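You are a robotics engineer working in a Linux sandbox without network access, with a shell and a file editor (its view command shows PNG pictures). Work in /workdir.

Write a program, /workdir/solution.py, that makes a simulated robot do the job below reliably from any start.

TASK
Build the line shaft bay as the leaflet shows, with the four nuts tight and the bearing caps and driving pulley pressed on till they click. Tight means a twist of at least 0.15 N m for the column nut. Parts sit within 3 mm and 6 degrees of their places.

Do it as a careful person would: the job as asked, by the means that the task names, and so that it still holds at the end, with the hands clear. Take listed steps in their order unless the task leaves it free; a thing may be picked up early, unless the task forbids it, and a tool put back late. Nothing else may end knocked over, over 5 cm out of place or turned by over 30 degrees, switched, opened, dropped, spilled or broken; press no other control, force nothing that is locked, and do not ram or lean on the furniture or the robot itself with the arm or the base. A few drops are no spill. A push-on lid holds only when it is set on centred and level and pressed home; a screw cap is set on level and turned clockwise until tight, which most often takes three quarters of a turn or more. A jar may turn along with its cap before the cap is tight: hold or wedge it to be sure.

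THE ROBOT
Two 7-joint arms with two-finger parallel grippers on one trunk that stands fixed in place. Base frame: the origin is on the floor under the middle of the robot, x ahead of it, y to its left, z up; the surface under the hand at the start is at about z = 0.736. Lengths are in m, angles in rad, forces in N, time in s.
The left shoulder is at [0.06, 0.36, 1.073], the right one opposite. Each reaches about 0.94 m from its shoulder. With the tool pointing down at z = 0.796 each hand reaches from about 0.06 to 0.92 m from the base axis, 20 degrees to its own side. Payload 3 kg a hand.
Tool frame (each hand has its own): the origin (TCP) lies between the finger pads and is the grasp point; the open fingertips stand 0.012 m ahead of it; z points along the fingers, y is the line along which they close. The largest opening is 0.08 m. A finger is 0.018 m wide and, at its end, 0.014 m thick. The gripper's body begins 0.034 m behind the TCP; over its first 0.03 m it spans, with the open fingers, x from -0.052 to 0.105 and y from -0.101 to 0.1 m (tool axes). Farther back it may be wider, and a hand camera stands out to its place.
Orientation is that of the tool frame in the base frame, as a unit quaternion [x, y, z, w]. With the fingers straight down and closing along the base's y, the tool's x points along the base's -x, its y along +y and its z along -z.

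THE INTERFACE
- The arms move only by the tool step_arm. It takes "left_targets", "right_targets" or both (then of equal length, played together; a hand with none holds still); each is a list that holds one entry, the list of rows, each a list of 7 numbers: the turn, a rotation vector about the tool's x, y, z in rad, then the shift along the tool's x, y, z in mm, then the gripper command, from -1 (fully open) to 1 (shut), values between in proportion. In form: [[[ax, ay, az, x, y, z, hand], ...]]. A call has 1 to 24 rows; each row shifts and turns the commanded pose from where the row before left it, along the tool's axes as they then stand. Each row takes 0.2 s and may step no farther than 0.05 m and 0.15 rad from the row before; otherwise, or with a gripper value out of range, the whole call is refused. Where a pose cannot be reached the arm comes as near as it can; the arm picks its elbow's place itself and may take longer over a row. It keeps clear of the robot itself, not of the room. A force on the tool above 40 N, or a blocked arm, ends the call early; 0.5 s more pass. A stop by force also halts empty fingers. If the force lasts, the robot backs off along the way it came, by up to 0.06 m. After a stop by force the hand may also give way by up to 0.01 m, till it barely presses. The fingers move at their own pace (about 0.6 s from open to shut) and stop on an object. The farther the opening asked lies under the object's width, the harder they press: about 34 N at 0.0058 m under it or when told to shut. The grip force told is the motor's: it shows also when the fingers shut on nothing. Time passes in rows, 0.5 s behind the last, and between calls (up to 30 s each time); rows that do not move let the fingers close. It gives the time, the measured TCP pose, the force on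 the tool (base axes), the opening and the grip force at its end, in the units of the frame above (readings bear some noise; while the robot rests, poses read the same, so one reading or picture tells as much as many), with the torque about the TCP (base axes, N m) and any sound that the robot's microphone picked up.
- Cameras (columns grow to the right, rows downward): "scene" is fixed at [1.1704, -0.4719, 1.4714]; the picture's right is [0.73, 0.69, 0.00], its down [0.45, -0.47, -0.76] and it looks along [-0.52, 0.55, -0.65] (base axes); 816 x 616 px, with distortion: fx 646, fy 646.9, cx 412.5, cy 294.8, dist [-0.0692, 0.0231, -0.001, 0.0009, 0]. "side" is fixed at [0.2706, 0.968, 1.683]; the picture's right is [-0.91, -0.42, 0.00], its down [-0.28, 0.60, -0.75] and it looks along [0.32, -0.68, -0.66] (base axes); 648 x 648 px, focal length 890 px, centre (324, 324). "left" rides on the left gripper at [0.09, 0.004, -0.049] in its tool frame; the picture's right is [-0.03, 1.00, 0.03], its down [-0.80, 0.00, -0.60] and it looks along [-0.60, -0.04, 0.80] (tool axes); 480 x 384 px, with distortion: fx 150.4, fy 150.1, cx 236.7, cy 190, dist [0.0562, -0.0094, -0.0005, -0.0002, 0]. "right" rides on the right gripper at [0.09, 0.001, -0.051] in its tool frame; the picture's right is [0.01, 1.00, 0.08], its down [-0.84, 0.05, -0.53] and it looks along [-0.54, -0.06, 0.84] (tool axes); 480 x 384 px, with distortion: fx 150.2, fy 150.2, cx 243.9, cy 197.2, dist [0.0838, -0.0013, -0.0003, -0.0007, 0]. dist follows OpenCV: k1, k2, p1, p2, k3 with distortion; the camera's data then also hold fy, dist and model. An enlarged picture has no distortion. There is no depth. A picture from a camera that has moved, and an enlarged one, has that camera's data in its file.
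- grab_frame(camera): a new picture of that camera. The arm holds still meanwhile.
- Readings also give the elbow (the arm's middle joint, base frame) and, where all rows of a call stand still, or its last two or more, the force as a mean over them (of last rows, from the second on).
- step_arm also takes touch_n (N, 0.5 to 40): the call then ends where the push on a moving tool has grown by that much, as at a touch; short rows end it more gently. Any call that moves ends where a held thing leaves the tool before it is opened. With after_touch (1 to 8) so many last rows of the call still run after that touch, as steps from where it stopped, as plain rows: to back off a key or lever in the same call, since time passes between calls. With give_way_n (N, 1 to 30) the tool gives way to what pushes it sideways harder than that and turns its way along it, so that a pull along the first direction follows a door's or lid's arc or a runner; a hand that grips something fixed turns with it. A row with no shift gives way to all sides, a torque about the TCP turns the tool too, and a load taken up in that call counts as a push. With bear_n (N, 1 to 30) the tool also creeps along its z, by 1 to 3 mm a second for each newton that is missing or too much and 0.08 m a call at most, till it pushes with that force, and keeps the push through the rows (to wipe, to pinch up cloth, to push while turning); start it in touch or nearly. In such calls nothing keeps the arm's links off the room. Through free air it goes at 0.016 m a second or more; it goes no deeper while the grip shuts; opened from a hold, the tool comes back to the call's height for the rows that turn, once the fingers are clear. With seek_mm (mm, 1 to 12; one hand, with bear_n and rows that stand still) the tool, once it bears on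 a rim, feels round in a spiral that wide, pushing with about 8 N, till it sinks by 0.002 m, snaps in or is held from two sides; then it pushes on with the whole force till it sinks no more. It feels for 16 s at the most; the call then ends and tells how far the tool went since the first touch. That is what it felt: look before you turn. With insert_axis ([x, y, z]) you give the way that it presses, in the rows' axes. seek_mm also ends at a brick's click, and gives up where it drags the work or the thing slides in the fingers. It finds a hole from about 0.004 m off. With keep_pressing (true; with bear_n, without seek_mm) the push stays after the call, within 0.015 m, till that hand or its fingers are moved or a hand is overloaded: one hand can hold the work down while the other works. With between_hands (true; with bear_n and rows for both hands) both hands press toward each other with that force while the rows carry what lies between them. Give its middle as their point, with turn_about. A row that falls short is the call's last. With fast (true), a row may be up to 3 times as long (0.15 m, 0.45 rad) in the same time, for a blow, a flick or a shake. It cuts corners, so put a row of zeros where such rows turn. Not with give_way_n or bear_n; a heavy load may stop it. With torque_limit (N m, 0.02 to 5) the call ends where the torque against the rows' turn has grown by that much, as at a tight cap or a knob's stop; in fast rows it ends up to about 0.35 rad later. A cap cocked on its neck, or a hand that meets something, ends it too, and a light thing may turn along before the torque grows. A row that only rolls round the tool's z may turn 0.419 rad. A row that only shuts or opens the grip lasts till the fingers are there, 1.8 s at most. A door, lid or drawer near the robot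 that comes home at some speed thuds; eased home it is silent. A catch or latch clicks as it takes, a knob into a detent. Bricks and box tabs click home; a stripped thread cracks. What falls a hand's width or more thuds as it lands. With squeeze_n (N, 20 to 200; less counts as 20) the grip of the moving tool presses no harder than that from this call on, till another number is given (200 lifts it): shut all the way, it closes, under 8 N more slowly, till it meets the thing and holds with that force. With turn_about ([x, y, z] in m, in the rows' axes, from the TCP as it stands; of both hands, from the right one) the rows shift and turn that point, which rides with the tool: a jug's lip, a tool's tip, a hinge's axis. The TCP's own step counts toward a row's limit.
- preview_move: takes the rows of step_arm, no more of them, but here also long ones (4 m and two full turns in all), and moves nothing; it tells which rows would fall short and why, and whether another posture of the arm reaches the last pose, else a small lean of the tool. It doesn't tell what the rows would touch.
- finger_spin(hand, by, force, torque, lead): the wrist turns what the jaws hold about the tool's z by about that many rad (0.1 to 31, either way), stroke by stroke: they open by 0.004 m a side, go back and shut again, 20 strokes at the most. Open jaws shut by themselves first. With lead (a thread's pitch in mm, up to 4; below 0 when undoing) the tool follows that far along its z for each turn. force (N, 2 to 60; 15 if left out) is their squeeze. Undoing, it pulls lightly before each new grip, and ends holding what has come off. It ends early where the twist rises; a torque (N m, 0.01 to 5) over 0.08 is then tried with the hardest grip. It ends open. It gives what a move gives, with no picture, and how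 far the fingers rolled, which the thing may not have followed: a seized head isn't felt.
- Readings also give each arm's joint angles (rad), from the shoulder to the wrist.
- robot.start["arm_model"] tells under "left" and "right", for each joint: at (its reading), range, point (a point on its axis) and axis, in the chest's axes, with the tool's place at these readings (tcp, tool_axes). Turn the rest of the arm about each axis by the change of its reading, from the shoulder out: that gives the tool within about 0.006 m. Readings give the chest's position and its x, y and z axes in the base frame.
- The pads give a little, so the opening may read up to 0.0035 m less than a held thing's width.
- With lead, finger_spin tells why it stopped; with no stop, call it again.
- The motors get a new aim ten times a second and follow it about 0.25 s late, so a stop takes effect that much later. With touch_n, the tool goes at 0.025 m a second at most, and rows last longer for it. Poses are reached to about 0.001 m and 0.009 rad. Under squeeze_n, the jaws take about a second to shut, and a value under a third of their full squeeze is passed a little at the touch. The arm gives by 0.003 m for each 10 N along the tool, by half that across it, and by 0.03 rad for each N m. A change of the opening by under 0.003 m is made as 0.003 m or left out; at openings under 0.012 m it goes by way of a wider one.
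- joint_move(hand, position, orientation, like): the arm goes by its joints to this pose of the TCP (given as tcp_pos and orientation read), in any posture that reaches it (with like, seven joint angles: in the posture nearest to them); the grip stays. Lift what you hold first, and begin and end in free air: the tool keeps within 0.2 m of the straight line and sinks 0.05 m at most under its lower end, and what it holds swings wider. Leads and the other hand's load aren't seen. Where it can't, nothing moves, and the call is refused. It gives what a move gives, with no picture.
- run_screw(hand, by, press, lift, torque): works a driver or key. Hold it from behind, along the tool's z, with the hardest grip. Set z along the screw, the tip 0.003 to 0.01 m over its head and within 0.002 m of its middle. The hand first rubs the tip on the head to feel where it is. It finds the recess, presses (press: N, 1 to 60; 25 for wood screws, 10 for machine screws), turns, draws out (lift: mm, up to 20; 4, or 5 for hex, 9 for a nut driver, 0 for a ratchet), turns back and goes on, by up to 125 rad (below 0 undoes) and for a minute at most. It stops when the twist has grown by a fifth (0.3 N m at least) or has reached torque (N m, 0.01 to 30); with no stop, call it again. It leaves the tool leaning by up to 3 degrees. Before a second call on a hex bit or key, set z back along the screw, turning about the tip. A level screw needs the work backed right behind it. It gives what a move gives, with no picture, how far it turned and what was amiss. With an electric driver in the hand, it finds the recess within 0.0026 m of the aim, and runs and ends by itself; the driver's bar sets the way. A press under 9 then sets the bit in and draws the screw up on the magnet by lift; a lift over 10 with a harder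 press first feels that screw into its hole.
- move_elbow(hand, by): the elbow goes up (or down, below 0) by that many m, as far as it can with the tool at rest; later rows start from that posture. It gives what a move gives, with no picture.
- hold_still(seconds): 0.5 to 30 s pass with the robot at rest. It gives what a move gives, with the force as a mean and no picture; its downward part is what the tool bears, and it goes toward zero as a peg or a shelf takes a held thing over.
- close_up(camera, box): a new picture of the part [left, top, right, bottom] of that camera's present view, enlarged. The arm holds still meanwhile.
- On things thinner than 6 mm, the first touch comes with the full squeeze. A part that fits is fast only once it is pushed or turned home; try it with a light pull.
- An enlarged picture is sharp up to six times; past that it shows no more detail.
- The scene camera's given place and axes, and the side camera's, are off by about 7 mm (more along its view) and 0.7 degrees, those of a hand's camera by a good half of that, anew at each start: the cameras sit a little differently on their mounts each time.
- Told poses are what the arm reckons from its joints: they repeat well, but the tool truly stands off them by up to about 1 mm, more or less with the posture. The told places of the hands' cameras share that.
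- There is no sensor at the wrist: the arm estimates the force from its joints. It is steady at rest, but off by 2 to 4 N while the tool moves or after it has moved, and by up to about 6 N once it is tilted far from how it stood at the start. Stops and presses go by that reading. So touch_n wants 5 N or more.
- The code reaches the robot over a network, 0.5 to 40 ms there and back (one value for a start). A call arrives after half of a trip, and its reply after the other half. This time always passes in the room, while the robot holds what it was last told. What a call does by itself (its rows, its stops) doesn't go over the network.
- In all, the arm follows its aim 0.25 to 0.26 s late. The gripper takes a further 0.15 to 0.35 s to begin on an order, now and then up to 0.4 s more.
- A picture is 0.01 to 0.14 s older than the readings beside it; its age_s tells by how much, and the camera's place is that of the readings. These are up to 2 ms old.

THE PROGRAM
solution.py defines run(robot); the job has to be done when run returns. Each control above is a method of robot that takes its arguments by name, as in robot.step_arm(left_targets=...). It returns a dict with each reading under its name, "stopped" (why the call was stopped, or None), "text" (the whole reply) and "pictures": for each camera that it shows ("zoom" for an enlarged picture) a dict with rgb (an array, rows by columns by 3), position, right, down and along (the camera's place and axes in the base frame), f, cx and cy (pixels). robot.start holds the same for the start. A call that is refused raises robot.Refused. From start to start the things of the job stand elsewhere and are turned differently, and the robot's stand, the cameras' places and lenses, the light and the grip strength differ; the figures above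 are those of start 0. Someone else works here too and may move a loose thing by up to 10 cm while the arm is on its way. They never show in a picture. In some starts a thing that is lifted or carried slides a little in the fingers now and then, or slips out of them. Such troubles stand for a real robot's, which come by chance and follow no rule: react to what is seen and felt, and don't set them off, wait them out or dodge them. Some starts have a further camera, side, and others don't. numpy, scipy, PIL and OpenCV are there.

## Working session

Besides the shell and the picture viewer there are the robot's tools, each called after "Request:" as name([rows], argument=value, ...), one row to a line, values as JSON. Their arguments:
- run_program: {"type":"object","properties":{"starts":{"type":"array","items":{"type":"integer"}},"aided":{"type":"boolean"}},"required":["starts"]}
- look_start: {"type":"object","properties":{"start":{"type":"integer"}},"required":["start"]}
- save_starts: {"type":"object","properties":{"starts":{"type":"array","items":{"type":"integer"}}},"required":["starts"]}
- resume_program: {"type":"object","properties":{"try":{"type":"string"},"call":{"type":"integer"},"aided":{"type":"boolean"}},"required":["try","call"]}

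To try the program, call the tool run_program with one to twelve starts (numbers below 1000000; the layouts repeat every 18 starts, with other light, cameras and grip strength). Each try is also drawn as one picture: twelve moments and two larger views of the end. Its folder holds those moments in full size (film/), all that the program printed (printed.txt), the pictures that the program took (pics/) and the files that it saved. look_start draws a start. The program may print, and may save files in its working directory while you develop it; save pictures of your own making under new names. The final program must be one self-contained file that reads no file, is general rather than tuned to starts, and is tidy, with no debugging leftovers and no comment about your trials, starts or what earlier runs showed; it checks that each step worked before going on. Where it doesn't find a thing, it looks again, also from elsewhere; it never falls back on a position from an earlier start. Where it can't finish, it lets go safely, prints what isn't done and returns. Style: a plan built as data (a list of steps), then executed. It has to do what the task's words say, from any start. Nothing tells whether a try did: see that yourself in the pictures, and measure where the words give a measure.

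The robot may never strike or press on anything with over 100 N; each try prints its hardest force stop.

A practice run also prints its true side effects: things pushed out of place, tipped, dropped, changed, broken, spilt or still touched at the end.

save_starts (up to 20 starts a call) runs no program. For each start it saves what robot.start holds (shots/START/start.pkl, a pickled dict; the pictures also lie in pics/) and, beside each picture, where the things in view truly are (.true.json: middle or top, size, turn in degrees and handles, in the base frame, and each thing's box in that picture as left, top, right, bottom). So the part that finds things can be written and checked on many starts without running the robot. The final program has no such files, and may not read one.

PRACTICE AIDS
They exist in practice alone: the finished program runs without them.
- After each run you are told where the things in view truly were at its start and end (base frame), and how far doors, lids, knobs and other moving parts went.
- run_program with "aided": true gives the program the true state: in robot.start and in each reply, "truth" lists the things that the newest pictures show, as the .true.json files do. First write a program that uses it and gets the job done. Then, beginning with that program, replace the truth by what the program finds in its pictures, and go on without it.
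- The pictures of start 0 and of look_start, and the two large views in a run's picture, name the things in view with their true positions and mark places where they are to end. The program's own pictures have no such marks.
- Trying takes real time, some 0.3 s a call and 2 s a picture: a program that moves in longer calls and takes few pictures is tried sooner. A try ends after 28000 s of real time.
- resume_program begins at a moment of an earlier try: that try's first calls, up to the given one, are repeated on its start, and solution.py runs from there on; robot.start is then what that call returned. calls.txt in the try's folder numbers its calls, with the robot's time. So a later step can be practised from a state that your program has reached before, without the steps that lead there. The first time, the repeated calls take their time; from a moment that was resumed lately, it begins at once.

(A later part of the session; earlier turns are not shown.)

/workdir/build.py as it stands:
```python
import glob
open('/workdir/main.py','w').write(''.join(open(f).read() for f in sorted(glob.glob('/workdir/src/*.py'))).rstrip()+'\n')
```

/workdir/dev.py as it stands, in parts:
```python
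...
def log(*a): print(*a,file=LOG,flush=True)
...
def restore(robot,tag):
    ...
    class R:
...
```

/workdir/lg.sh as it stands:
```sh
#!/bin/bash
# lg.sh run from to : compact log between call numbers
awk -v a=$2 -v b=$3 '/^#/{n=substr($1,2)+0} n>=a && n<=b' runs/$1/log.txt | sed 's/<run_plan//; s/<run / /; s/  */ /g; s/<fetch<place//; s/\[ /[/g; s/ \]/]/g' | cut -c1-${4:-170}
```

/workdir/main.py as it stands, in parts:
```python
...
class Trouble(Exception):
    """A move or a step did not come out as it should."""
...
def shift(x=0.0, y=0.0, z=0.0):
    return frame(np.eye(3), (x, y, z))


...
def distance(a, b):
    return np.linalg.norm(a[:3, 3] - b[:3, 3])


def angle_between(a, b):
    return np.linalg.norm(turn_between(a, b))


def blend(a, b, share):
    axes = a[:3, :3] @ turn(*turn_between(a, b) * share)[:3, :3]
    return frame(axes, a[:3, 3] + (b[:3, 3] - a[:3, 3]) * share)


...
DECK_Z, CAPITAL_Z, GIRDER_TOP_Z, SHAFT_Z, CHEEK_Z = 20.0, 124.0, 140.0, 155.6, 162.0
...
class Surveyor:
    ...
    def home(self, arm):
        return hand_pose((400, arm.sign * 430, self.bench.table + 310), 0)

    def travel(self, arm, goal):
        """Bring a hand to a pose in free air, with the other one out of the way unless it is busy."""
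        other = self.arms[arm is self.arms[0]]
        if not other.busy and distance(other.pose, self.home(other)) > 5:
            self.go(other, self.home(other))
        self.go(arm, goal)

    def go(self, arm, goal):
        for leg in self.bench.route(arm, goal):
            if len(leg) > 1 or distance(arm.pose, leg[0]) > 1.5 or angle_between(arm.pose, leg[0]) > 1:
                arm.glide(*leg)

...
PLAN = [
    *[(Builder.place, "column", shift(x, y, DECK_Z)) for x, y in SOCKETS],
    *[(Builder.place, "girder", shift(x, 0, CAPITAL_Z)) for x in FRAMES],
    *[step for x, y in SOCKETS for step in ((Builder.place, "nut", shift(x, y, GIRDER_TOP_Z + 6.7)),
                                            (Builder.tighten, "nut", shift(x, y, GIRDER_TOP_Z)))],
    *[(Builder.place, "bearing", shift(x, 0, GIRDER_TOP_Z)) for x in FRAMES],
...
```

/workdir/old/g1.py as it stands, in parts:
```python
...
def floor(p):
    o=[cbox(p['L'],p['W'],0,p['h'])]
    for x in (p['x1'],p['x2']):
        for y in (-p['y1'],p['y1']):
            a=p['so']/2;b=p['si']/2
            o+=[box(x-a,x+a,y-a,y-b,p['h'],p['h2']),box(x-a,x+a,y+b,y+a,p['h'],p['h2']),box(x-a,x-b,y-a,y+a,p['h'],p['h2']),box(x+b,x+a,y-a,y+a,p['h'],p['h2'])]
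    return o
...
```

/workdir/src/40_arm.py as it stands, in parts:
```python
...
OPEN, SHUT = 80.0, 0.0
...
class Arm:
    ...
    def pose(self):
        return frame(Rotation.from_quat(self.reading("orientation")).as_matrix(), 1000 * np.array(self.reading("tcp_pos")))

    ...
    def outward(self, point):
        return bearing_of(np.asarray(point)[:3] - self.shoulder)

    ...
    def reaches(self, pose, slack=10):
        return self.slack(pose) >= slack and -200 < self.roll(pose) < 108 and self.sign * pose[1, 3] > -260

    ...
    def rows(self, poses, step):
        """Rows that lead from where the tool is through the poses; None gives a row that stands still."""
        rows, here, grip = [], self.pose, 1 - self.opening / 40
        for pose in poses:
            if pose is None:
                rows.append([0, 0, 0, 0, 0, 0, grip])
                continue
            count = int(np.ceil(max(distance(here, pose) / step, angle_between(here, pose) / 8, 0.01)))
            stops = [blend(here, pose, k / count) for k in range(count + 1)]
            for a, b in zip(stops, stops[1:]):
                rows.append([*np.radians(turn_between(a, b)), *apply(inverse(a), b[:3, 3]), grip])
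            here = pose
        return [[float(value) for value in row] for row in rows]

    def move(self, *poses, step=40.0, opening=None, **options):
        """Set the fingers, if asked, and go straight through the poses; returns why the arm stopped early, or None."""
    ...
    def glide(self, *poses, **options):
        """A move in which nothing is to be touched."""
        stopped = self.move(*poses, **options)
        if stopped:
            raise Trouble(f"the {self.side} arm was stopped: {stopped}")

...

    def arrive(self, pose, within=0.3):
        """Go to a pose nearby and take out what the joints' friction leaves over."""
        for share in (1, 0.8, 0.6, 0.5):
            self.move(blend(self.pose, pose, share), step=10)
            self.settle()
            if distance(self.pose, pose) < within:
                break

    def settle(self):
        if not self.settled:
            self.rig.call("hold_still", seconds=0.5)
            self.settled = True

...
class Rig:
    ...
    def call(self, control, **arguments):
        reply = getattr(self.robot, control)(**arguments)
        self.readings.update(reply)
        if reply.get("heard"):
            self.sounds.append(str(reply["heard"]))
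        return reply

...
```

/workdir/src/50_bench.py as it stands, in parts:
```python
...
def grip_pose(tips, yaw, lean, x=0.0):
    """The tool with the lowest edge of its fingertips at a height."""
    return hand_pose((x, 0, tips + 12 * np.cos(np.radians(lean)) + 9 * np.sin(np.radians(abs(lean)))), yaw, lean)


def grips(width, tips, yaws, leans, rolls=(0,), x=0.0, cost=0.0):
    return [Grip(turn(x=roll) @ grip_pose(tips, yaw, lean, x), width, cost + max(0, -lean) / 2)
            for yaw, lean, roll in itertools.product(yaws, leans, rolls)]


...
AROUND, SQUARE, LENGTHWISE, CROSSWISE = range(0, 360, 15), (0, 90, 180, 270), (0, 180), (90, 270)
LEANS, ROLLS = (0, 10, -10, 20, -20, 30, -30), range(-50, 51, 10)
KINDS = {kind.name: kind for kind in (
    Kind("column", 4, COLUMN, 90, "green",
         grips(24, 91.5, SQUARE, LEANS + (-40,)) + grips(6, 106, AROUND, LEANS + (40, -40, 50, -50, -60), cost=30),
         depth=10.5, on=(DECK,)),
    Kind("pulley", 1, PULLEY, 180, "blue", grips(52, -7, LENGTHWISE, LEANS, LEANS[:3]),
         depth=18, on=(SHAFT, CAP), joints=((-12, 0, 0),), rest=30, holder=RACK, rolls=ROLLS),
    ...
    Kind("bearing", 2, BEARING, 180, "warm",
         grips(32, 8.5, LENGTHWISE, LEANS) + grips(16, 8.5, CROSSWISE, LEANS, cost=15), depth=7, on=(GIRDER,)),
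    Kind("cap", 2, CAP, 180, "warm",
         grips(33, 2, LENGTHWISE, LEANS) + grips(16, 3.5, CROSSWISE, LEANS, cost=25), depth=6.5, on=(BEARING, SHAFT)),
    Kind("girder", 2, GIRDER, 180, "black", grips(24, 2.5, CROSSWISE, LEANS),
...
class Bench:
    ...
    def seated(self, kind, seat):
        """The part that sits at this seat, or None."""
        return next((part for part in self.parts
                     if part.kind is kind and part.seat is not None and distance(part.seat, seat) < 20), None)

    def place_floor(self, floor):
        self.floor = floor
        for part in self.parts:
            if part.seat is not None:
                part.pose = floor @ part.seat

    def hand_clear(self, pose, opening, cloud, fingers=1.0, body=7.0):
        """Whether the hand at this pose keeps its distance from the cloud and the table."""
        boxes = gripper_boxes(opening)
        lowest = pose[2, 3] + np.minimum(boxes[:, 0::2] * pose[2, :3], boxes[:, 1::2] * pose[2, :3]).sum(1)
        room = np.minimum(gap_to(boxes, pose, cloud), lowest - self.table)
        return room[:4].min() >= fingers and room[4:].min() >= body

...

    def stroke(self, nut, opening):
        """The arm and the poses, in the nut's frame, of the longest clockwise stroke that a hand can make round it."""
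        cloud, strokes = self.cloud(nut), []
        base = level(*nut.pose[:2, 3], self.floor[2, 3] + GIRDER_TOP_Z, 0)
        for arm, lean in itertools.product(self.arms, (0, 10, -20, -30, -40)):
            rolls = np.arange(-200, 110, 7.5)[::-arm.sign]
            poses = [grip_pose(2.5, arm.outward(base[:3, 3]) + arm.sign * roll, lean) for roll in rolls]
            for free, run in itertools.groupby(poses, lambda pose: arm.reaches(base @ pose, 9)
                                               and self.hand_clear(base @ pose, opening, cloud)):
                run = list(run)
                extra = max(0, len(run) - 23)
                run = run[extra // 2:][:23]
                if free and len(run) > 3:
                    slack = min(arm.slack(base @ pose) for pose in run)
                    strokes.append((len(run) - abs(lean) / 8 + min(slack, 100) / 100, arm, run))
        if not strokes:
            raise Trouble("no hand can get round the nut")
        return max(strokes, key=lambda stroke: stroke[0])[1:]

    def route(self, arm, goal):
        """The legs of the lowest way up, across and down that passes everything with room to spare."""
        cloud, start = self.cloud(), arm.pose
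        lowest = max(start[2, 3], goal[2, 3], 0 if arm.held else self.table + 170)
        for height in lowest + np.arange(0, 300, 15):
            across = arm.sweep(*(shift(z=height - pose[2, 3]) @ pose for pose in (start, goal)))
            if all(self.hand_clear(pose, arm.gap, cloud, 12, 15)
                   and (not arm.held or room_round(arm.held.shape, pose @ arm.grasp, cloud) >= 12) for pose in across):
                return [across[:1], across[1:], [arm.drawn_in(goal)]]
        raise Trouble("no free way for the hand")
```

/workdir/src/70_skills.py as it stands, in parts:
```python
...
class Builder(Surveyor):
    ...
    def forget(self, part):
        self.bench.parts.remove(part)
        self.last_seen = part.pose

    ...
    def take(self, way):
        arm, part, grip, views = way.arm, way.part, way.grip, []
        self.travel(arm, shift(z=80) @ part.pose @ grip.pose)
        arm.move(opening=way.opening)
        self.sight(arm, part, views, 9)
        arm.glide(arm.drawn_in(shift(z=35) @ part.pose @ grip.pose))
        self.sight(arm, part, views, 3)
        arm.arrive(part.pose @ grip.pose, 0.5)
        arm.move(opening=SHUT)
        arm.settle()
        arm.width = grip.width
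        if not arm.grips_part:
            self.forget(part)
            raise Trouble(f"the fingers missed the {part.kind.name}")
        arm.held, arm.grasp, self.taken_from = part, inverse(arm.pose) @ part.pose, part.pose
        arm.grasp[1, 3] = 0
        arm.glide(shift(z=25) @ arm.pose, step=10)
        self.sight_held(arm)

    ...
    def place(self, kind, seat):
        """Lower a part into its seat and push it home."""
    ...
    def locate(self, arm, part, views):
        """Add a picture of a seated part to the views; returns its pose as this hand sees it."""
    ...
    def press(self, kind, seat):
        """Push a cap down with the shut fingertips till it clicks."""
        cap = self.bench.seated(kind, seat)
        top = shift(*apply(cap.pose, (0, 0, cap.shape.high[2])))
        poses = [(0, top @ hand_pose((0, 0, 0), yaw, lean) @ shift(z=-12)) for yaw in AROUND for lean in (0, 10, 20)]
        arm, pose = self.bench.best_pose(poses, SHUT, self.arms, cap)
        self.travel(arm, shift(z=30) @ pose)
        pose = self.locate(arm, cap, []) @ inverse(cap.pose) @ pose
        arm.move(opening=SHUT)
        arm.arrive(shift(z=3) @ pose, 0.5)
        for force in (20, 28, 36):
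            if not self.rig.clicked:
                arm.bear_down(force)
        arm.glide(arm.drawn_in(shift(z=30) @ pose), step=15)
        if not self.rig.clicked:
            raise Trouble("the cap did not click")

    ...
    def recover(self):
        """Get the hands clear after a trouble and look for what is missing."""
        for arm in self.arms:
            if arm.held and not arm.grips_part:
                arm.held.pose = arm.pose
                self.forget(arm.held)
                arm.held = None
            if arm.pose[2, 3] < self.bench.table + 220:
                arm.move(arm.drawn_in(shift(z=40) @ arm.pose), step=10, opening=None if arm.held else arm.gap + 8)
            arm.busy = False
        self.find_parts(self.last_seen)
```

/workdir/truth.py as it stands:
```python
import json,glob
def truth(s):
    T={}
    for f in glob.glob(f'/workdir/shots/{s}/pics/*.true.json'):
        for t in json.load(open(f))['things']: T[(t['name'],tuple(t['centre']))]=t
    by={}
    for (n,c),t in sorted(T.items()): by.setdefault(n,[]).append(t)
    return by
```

View /workdir/v/a.png

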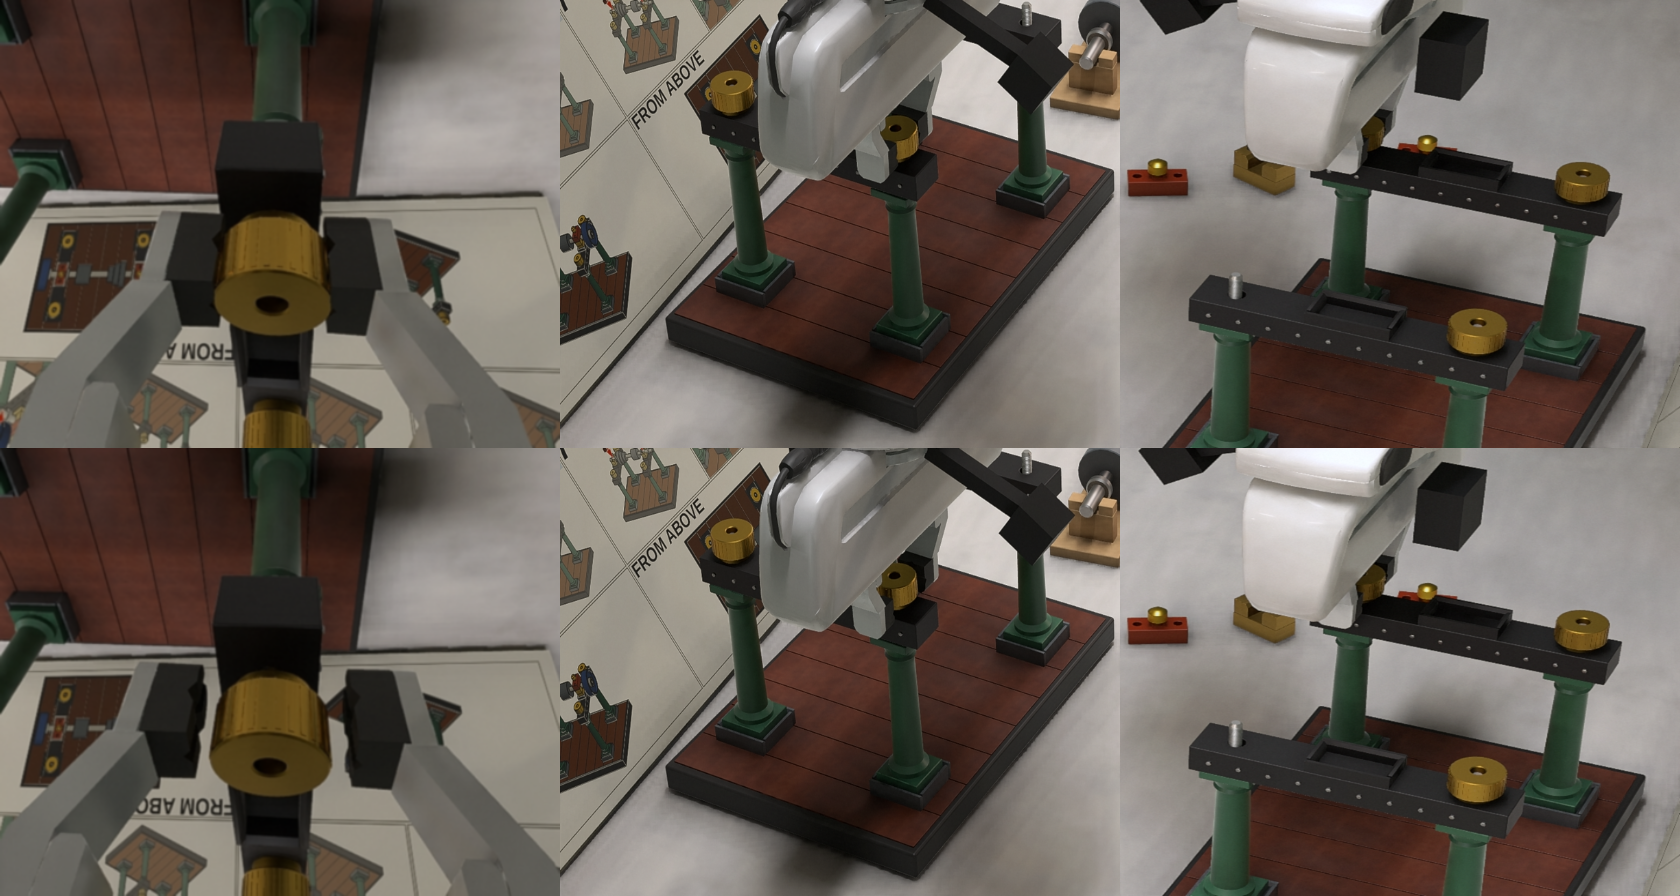

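```bash
cd /workdir
python - <<'EOF'
s=open('src/40_arm.py').read()
s=s.replace('''            count = int(np.ceil(max(distance(here, pose) / step, angle_between(here, pose) / 8, 0.01)))
''','''            only_rolls = np.allclose(here[:, 2:], pose[:, 2:], atol=1e-7)
            count = int(np.ceil(max(distance(here, pose) / step, angle_between(here, pose) / (23 if only_rolls else 8), 0.01)))
''')
s=s.replace("        return [[float(value) for value in row] for row in rows]","        return [[round(float(value), 6) for value in row] for row in rows]")
a=s.index("    def arrive(");b=s.index("    def settle(")
s=s[:a]+'''    def arrive(self, pose):
        """Go to a pose nearby and take out most of what the joints' friction leaves over."""
        self.glide(pose, step=15)
        for _ in range(2):
            if np.linalg.norm((self.pose - pose)[:3, 3] * (1, 1, 0.5)) > 0.8:
                self.glide(blend(self.pose, pose, 0.7))

'''+s[b:]
open('src/40_arm.py','w').write(s)

s=open('src/50_bench.py').read()
a=s.index("    def stroke(");b=s.index("    def route(")
s=s[:a]+'''    def stroke(self, nut, opening):
        """The arm and the poses, round the nut's seat, of the longest clockwise stroke that a hand can make."""
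        cloud, strokes = self.cloud(nut), []
        seat = shift(*nut.pose[:2, 3], self.table + GIRDER_TOP_Z)
        for arm, lean in itertools.product(self.arms, (0, 10, -20, -30, -40)):
            step = 7.5 if lean else 22.5
            rolls = np.arange(-196, 108, step)[::-arm.sign]
            poses = [grip_pose(7, arm.outward(seat[:3, 3]) + arm.sign * roll, lean) for roll in rolls]
            for free, run in itertools.groupby(poses, lambda pose: arm.reaches(seat @ pose, 9)
                                               and self.hand_clear(seat @ pose, opening, cloud)):
                run = list(run)
                run = run[max(0, len(run) - 22) // 2:][:22]
                if free and len(run) > 3:
                    slack = min(arm.slack(seat @ pose) for pose in run)
                    strokes.append((step * (len(run) - 1) - abs(lean) + min(slack, 100) / 10, arm, run))
        if not strokes:
            raise Trouble("no hand can get round the nut")
        return max(strokes, key=lambda stroke: stroke[0])[1:]

'''+s[b:]
s=s.replace("grips(32, 8.5, LENGTHWISE, LEANS) + grips(16, 8.5,","grips(32, 10.5, LENGTHWISE, LEANS) + grips(16, 10.5,").replace("grips(16, 3.5,","grips(16, 4.5,")
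open('src/50_bench.py','w').write(s)

s=open('src/70_skills.py').read()
s=s.replace("arm.arrive(part.pose @ grip.pose, 0.5)","arm.arrive(part.pose @ grip.pose)").replace("arm.arrive(shift(z=3) @ pose, 0.5)","arm.arrive(shift(z=3) @ pose)")
s=s.replace('''        arm.move(opening=SHUT)
        arm.settle()
        arm.width''','''        arm.move(opening=SHUT)
        arm.width''')
s=s.replace('''                arm.held.pose = arm.pose
                self.forget(arm.held)
                arm.held = None
''','''                arm.held.pose, arm.held = self.taken_from, None
''')
open('src/70_skills.py','w').write(s)
EOF
python build.py
cat > solution.py <<'EOF'
import sys
sys.path.insert(0,'/workdir')
from dev import *
def nutangle(B,arm,c):
    r=B.rig.call('grab_frame',camera='side')
    for t in r.get('truth',[]):
        if t['name']=='column nut' and np.linalg.norm(np.array(t['centre'][:2])*1000-c[:2])<10: log('      truth',t['centre'],t['yaw'])
def strokes(B,arm,seat,stroke,n,**o):
    for i in range(n):
        st=arm.move(*(shift(z=-.8)@seat@p for p in stroke),opening=SHUT,**o)
        done=min(range(len(stroke)),key=lambda k:angle_between(arm.pose,seat@stroke[k]));log('      got',done,'of',len(stroke)-1)
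        arm.move(*(seat@p for p in stroke[done::-1]),opening=33);nutangle(B,arm,seat[:3,3])
        if st and done<len(stroke)/2: return
def run(robot):
    B=restore(robot,'11');b=B.bench;L,R=B.arms;K=KINDS['nut']
    R.move(opening=33);R.move(shift(z=20)@R.pose)
    nut=b.seated(K,PLAN[11][2]);arm,stroke=b.stroke(nut,33);log(arm.side,len(stroke))
    seat=shift(*(b.floor@PLAN[11][2])[:3,3]);seat[:2,3]=(774.9,-45.8)
    B.go(R,shift(z=20)@seat@stroke[0]);R.arrive(seat@stroke[0])
    strokes(B,R,seat,stroke,8,torque_limit=.15);strokes(B,R,seat,stroke[:4],1,torque_limit=.2);strokes(B,R,seat,stroke[:4],1,torque_limit=.25);strokes(B,R,seat,stroke[:4],2)
    R.move(shift(z=30)@R.pose);nut.seat[2,3]=140;b.place_floor(b.floor)
    for t in range(3):
        try: B.place(K,PLAN[12][2]);break
        except Trouble as e: log('!!',e);B.recover()
    nut=b.seated(K,PLAN[13][2]);arm,stroke=b.stroke(nut,33);seat=shift(*(b.floor@PLAN[13][2])[:3,3])
    B.travel(R,shift(z=30)@seat@stroke[0]);R.move(opening=33);seat[:2,3]=B.locate(R,nut,[])[:2,3];R.arrive(seat@stroke[0])
    strokes(B,R,seat,stroke,6,torque_limit=.15)
    lean=[grip_pose(7,R.outward(seat[:3,3])-roll,-40) for roll in np.arange(-196,-128,7.5)]
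    R.move(shift(z=20)@R.pose);B.go(R,shift(z=20)@seat@lean[0]);R.arrive(seat@lean[0])
    strokes(B,R,seat,lean,12,torque_limit=.15);strokes(B,R,seat,lean,3,torque_limit=.15);strokes(B,R,seat,lean,3)
    R.move(shift(z=20)@R.pose);B.go(R,shift(z=20)@seat@stroke[0]);R.arrive(seat@stroke[0]);strokes(B,R,seat,stroke[:4],2)
    R.move(shift(z=30)@R.pose);nut.seat[2,3]=140;b.place_floor(b.floor)
    for k,(action,name,seat) in list(enumerate(PLAN))[14:]:
        log('=====',k,action.__name__,name)
        for t in range(3):
            try: action(B,KINDS[name],seat);break
            except Trouble as e: log('!!',e);print('!!',k,name,N[0],e);B.recover()
        else: return
    for a in B.arms: B.go(a,B.home(a))
EOF
```

```text
(no output)
```

Request:
resume_program(try="017_start1", call=882, aided=true)

```text
start 1: the program ran to its end; ended at 1774 s after 340 calls; force stops 0; side effects: none; picture: runs/019_start1/film.png
truly, at the start (base frame, m): bay floor middle [0.807, -0.135, 0.753], turned -106.0 degrees; bay column middle [0.818, 0.034, 0.805], turned -53.0 degrees; bay column middle [0.893, 0.085, 0.805], turned -89.0 degrees; bay column middle [0.788, -0.302, 0.805], turned -71.0 degrees; bay column middle [0.892, -0.383, 0.805], turned -109.0 degrees; bay girder middle [0.77, 0.234, 0.749], turned -99.0 degrees; shaft bearing middle [0.571, 0.089, 0.753], turned 80.0 degrees; bay girder middle [0.778, 0.319, 0.749], turned -111.0 degrees; shaft bearing middle [0.719, 0.115, 0.753], turned 52.0 degrees; line shaft middle [0.711, -0.425, 0.771], turned 172.0 degrees; column nut middle [0.633, -0.122, 0.746], turned -104.0 degrees; column nut middle [0.673, -0.032, 0.746], turned -66.0 degrees; column nut middle [0.561, -0.047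, 0.746], turned -101.0 degrees; column nut middle [0.612, -0.238, 0.746], turned -118.0 degrees; bearing cap middle [0.661, 0.099, 0.75], turned -80.0 degrees; bearing cap middle [0.806, 0.148, 0.75], turned -94.0 degrees
truly, at the end (base frame, m): bay floor middle [0.807, -0.135, 0.753], turned -106.0 degrees; bay column middle [0.775, -0.047, 0.825], turned -18.0 degrees; bay column middle [0.733, -0.192, 0.825], turned -107.0 degrees; bay column middle [0.881, -0.078, 0.825], turned -107.0 degrees; bay column middle [0.839, -0.222, 0.825], turned -18.0 degrees; bay girder middle [0.787, -0.207, 0.874], turned 74.0 degrees; shaft bearing middle [0.786, -0.207, 0.894], turned 74.0 degrees; bay girder middle [0.827, -0.063, 0.874], turned 74.0 degrees; shaft bearing middle [0.827, -0.063, 0.894], turned 75.0 degrees; line shaft middle [0.803, -0.148, 0.896], turned 164.0 degrees; column nut middle [0.733, -0.192, 0.889], turned -151.0 degrees; column nut middle [0.839, -0.222, 0.887], turned -95.0 degrees; column nut middle [0.881, -0.078, 0.887], turned -18.0 degrees; column nut middle [0.775, -0.047, 0.887], turned -107.0 degrees; bearing cap middle [0.827, -0.063, 0.914], turned -106.0 degrees; bearing cap middle [0.786, -0.207, 0.914], turned 74.0 degrees
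!! 21 pulley 1195 no hand can get at the shaft
!! 21 pulley 1196 no hand can get at the shaft
!! 21 pulley 1196 no hand can get at the shaft
```

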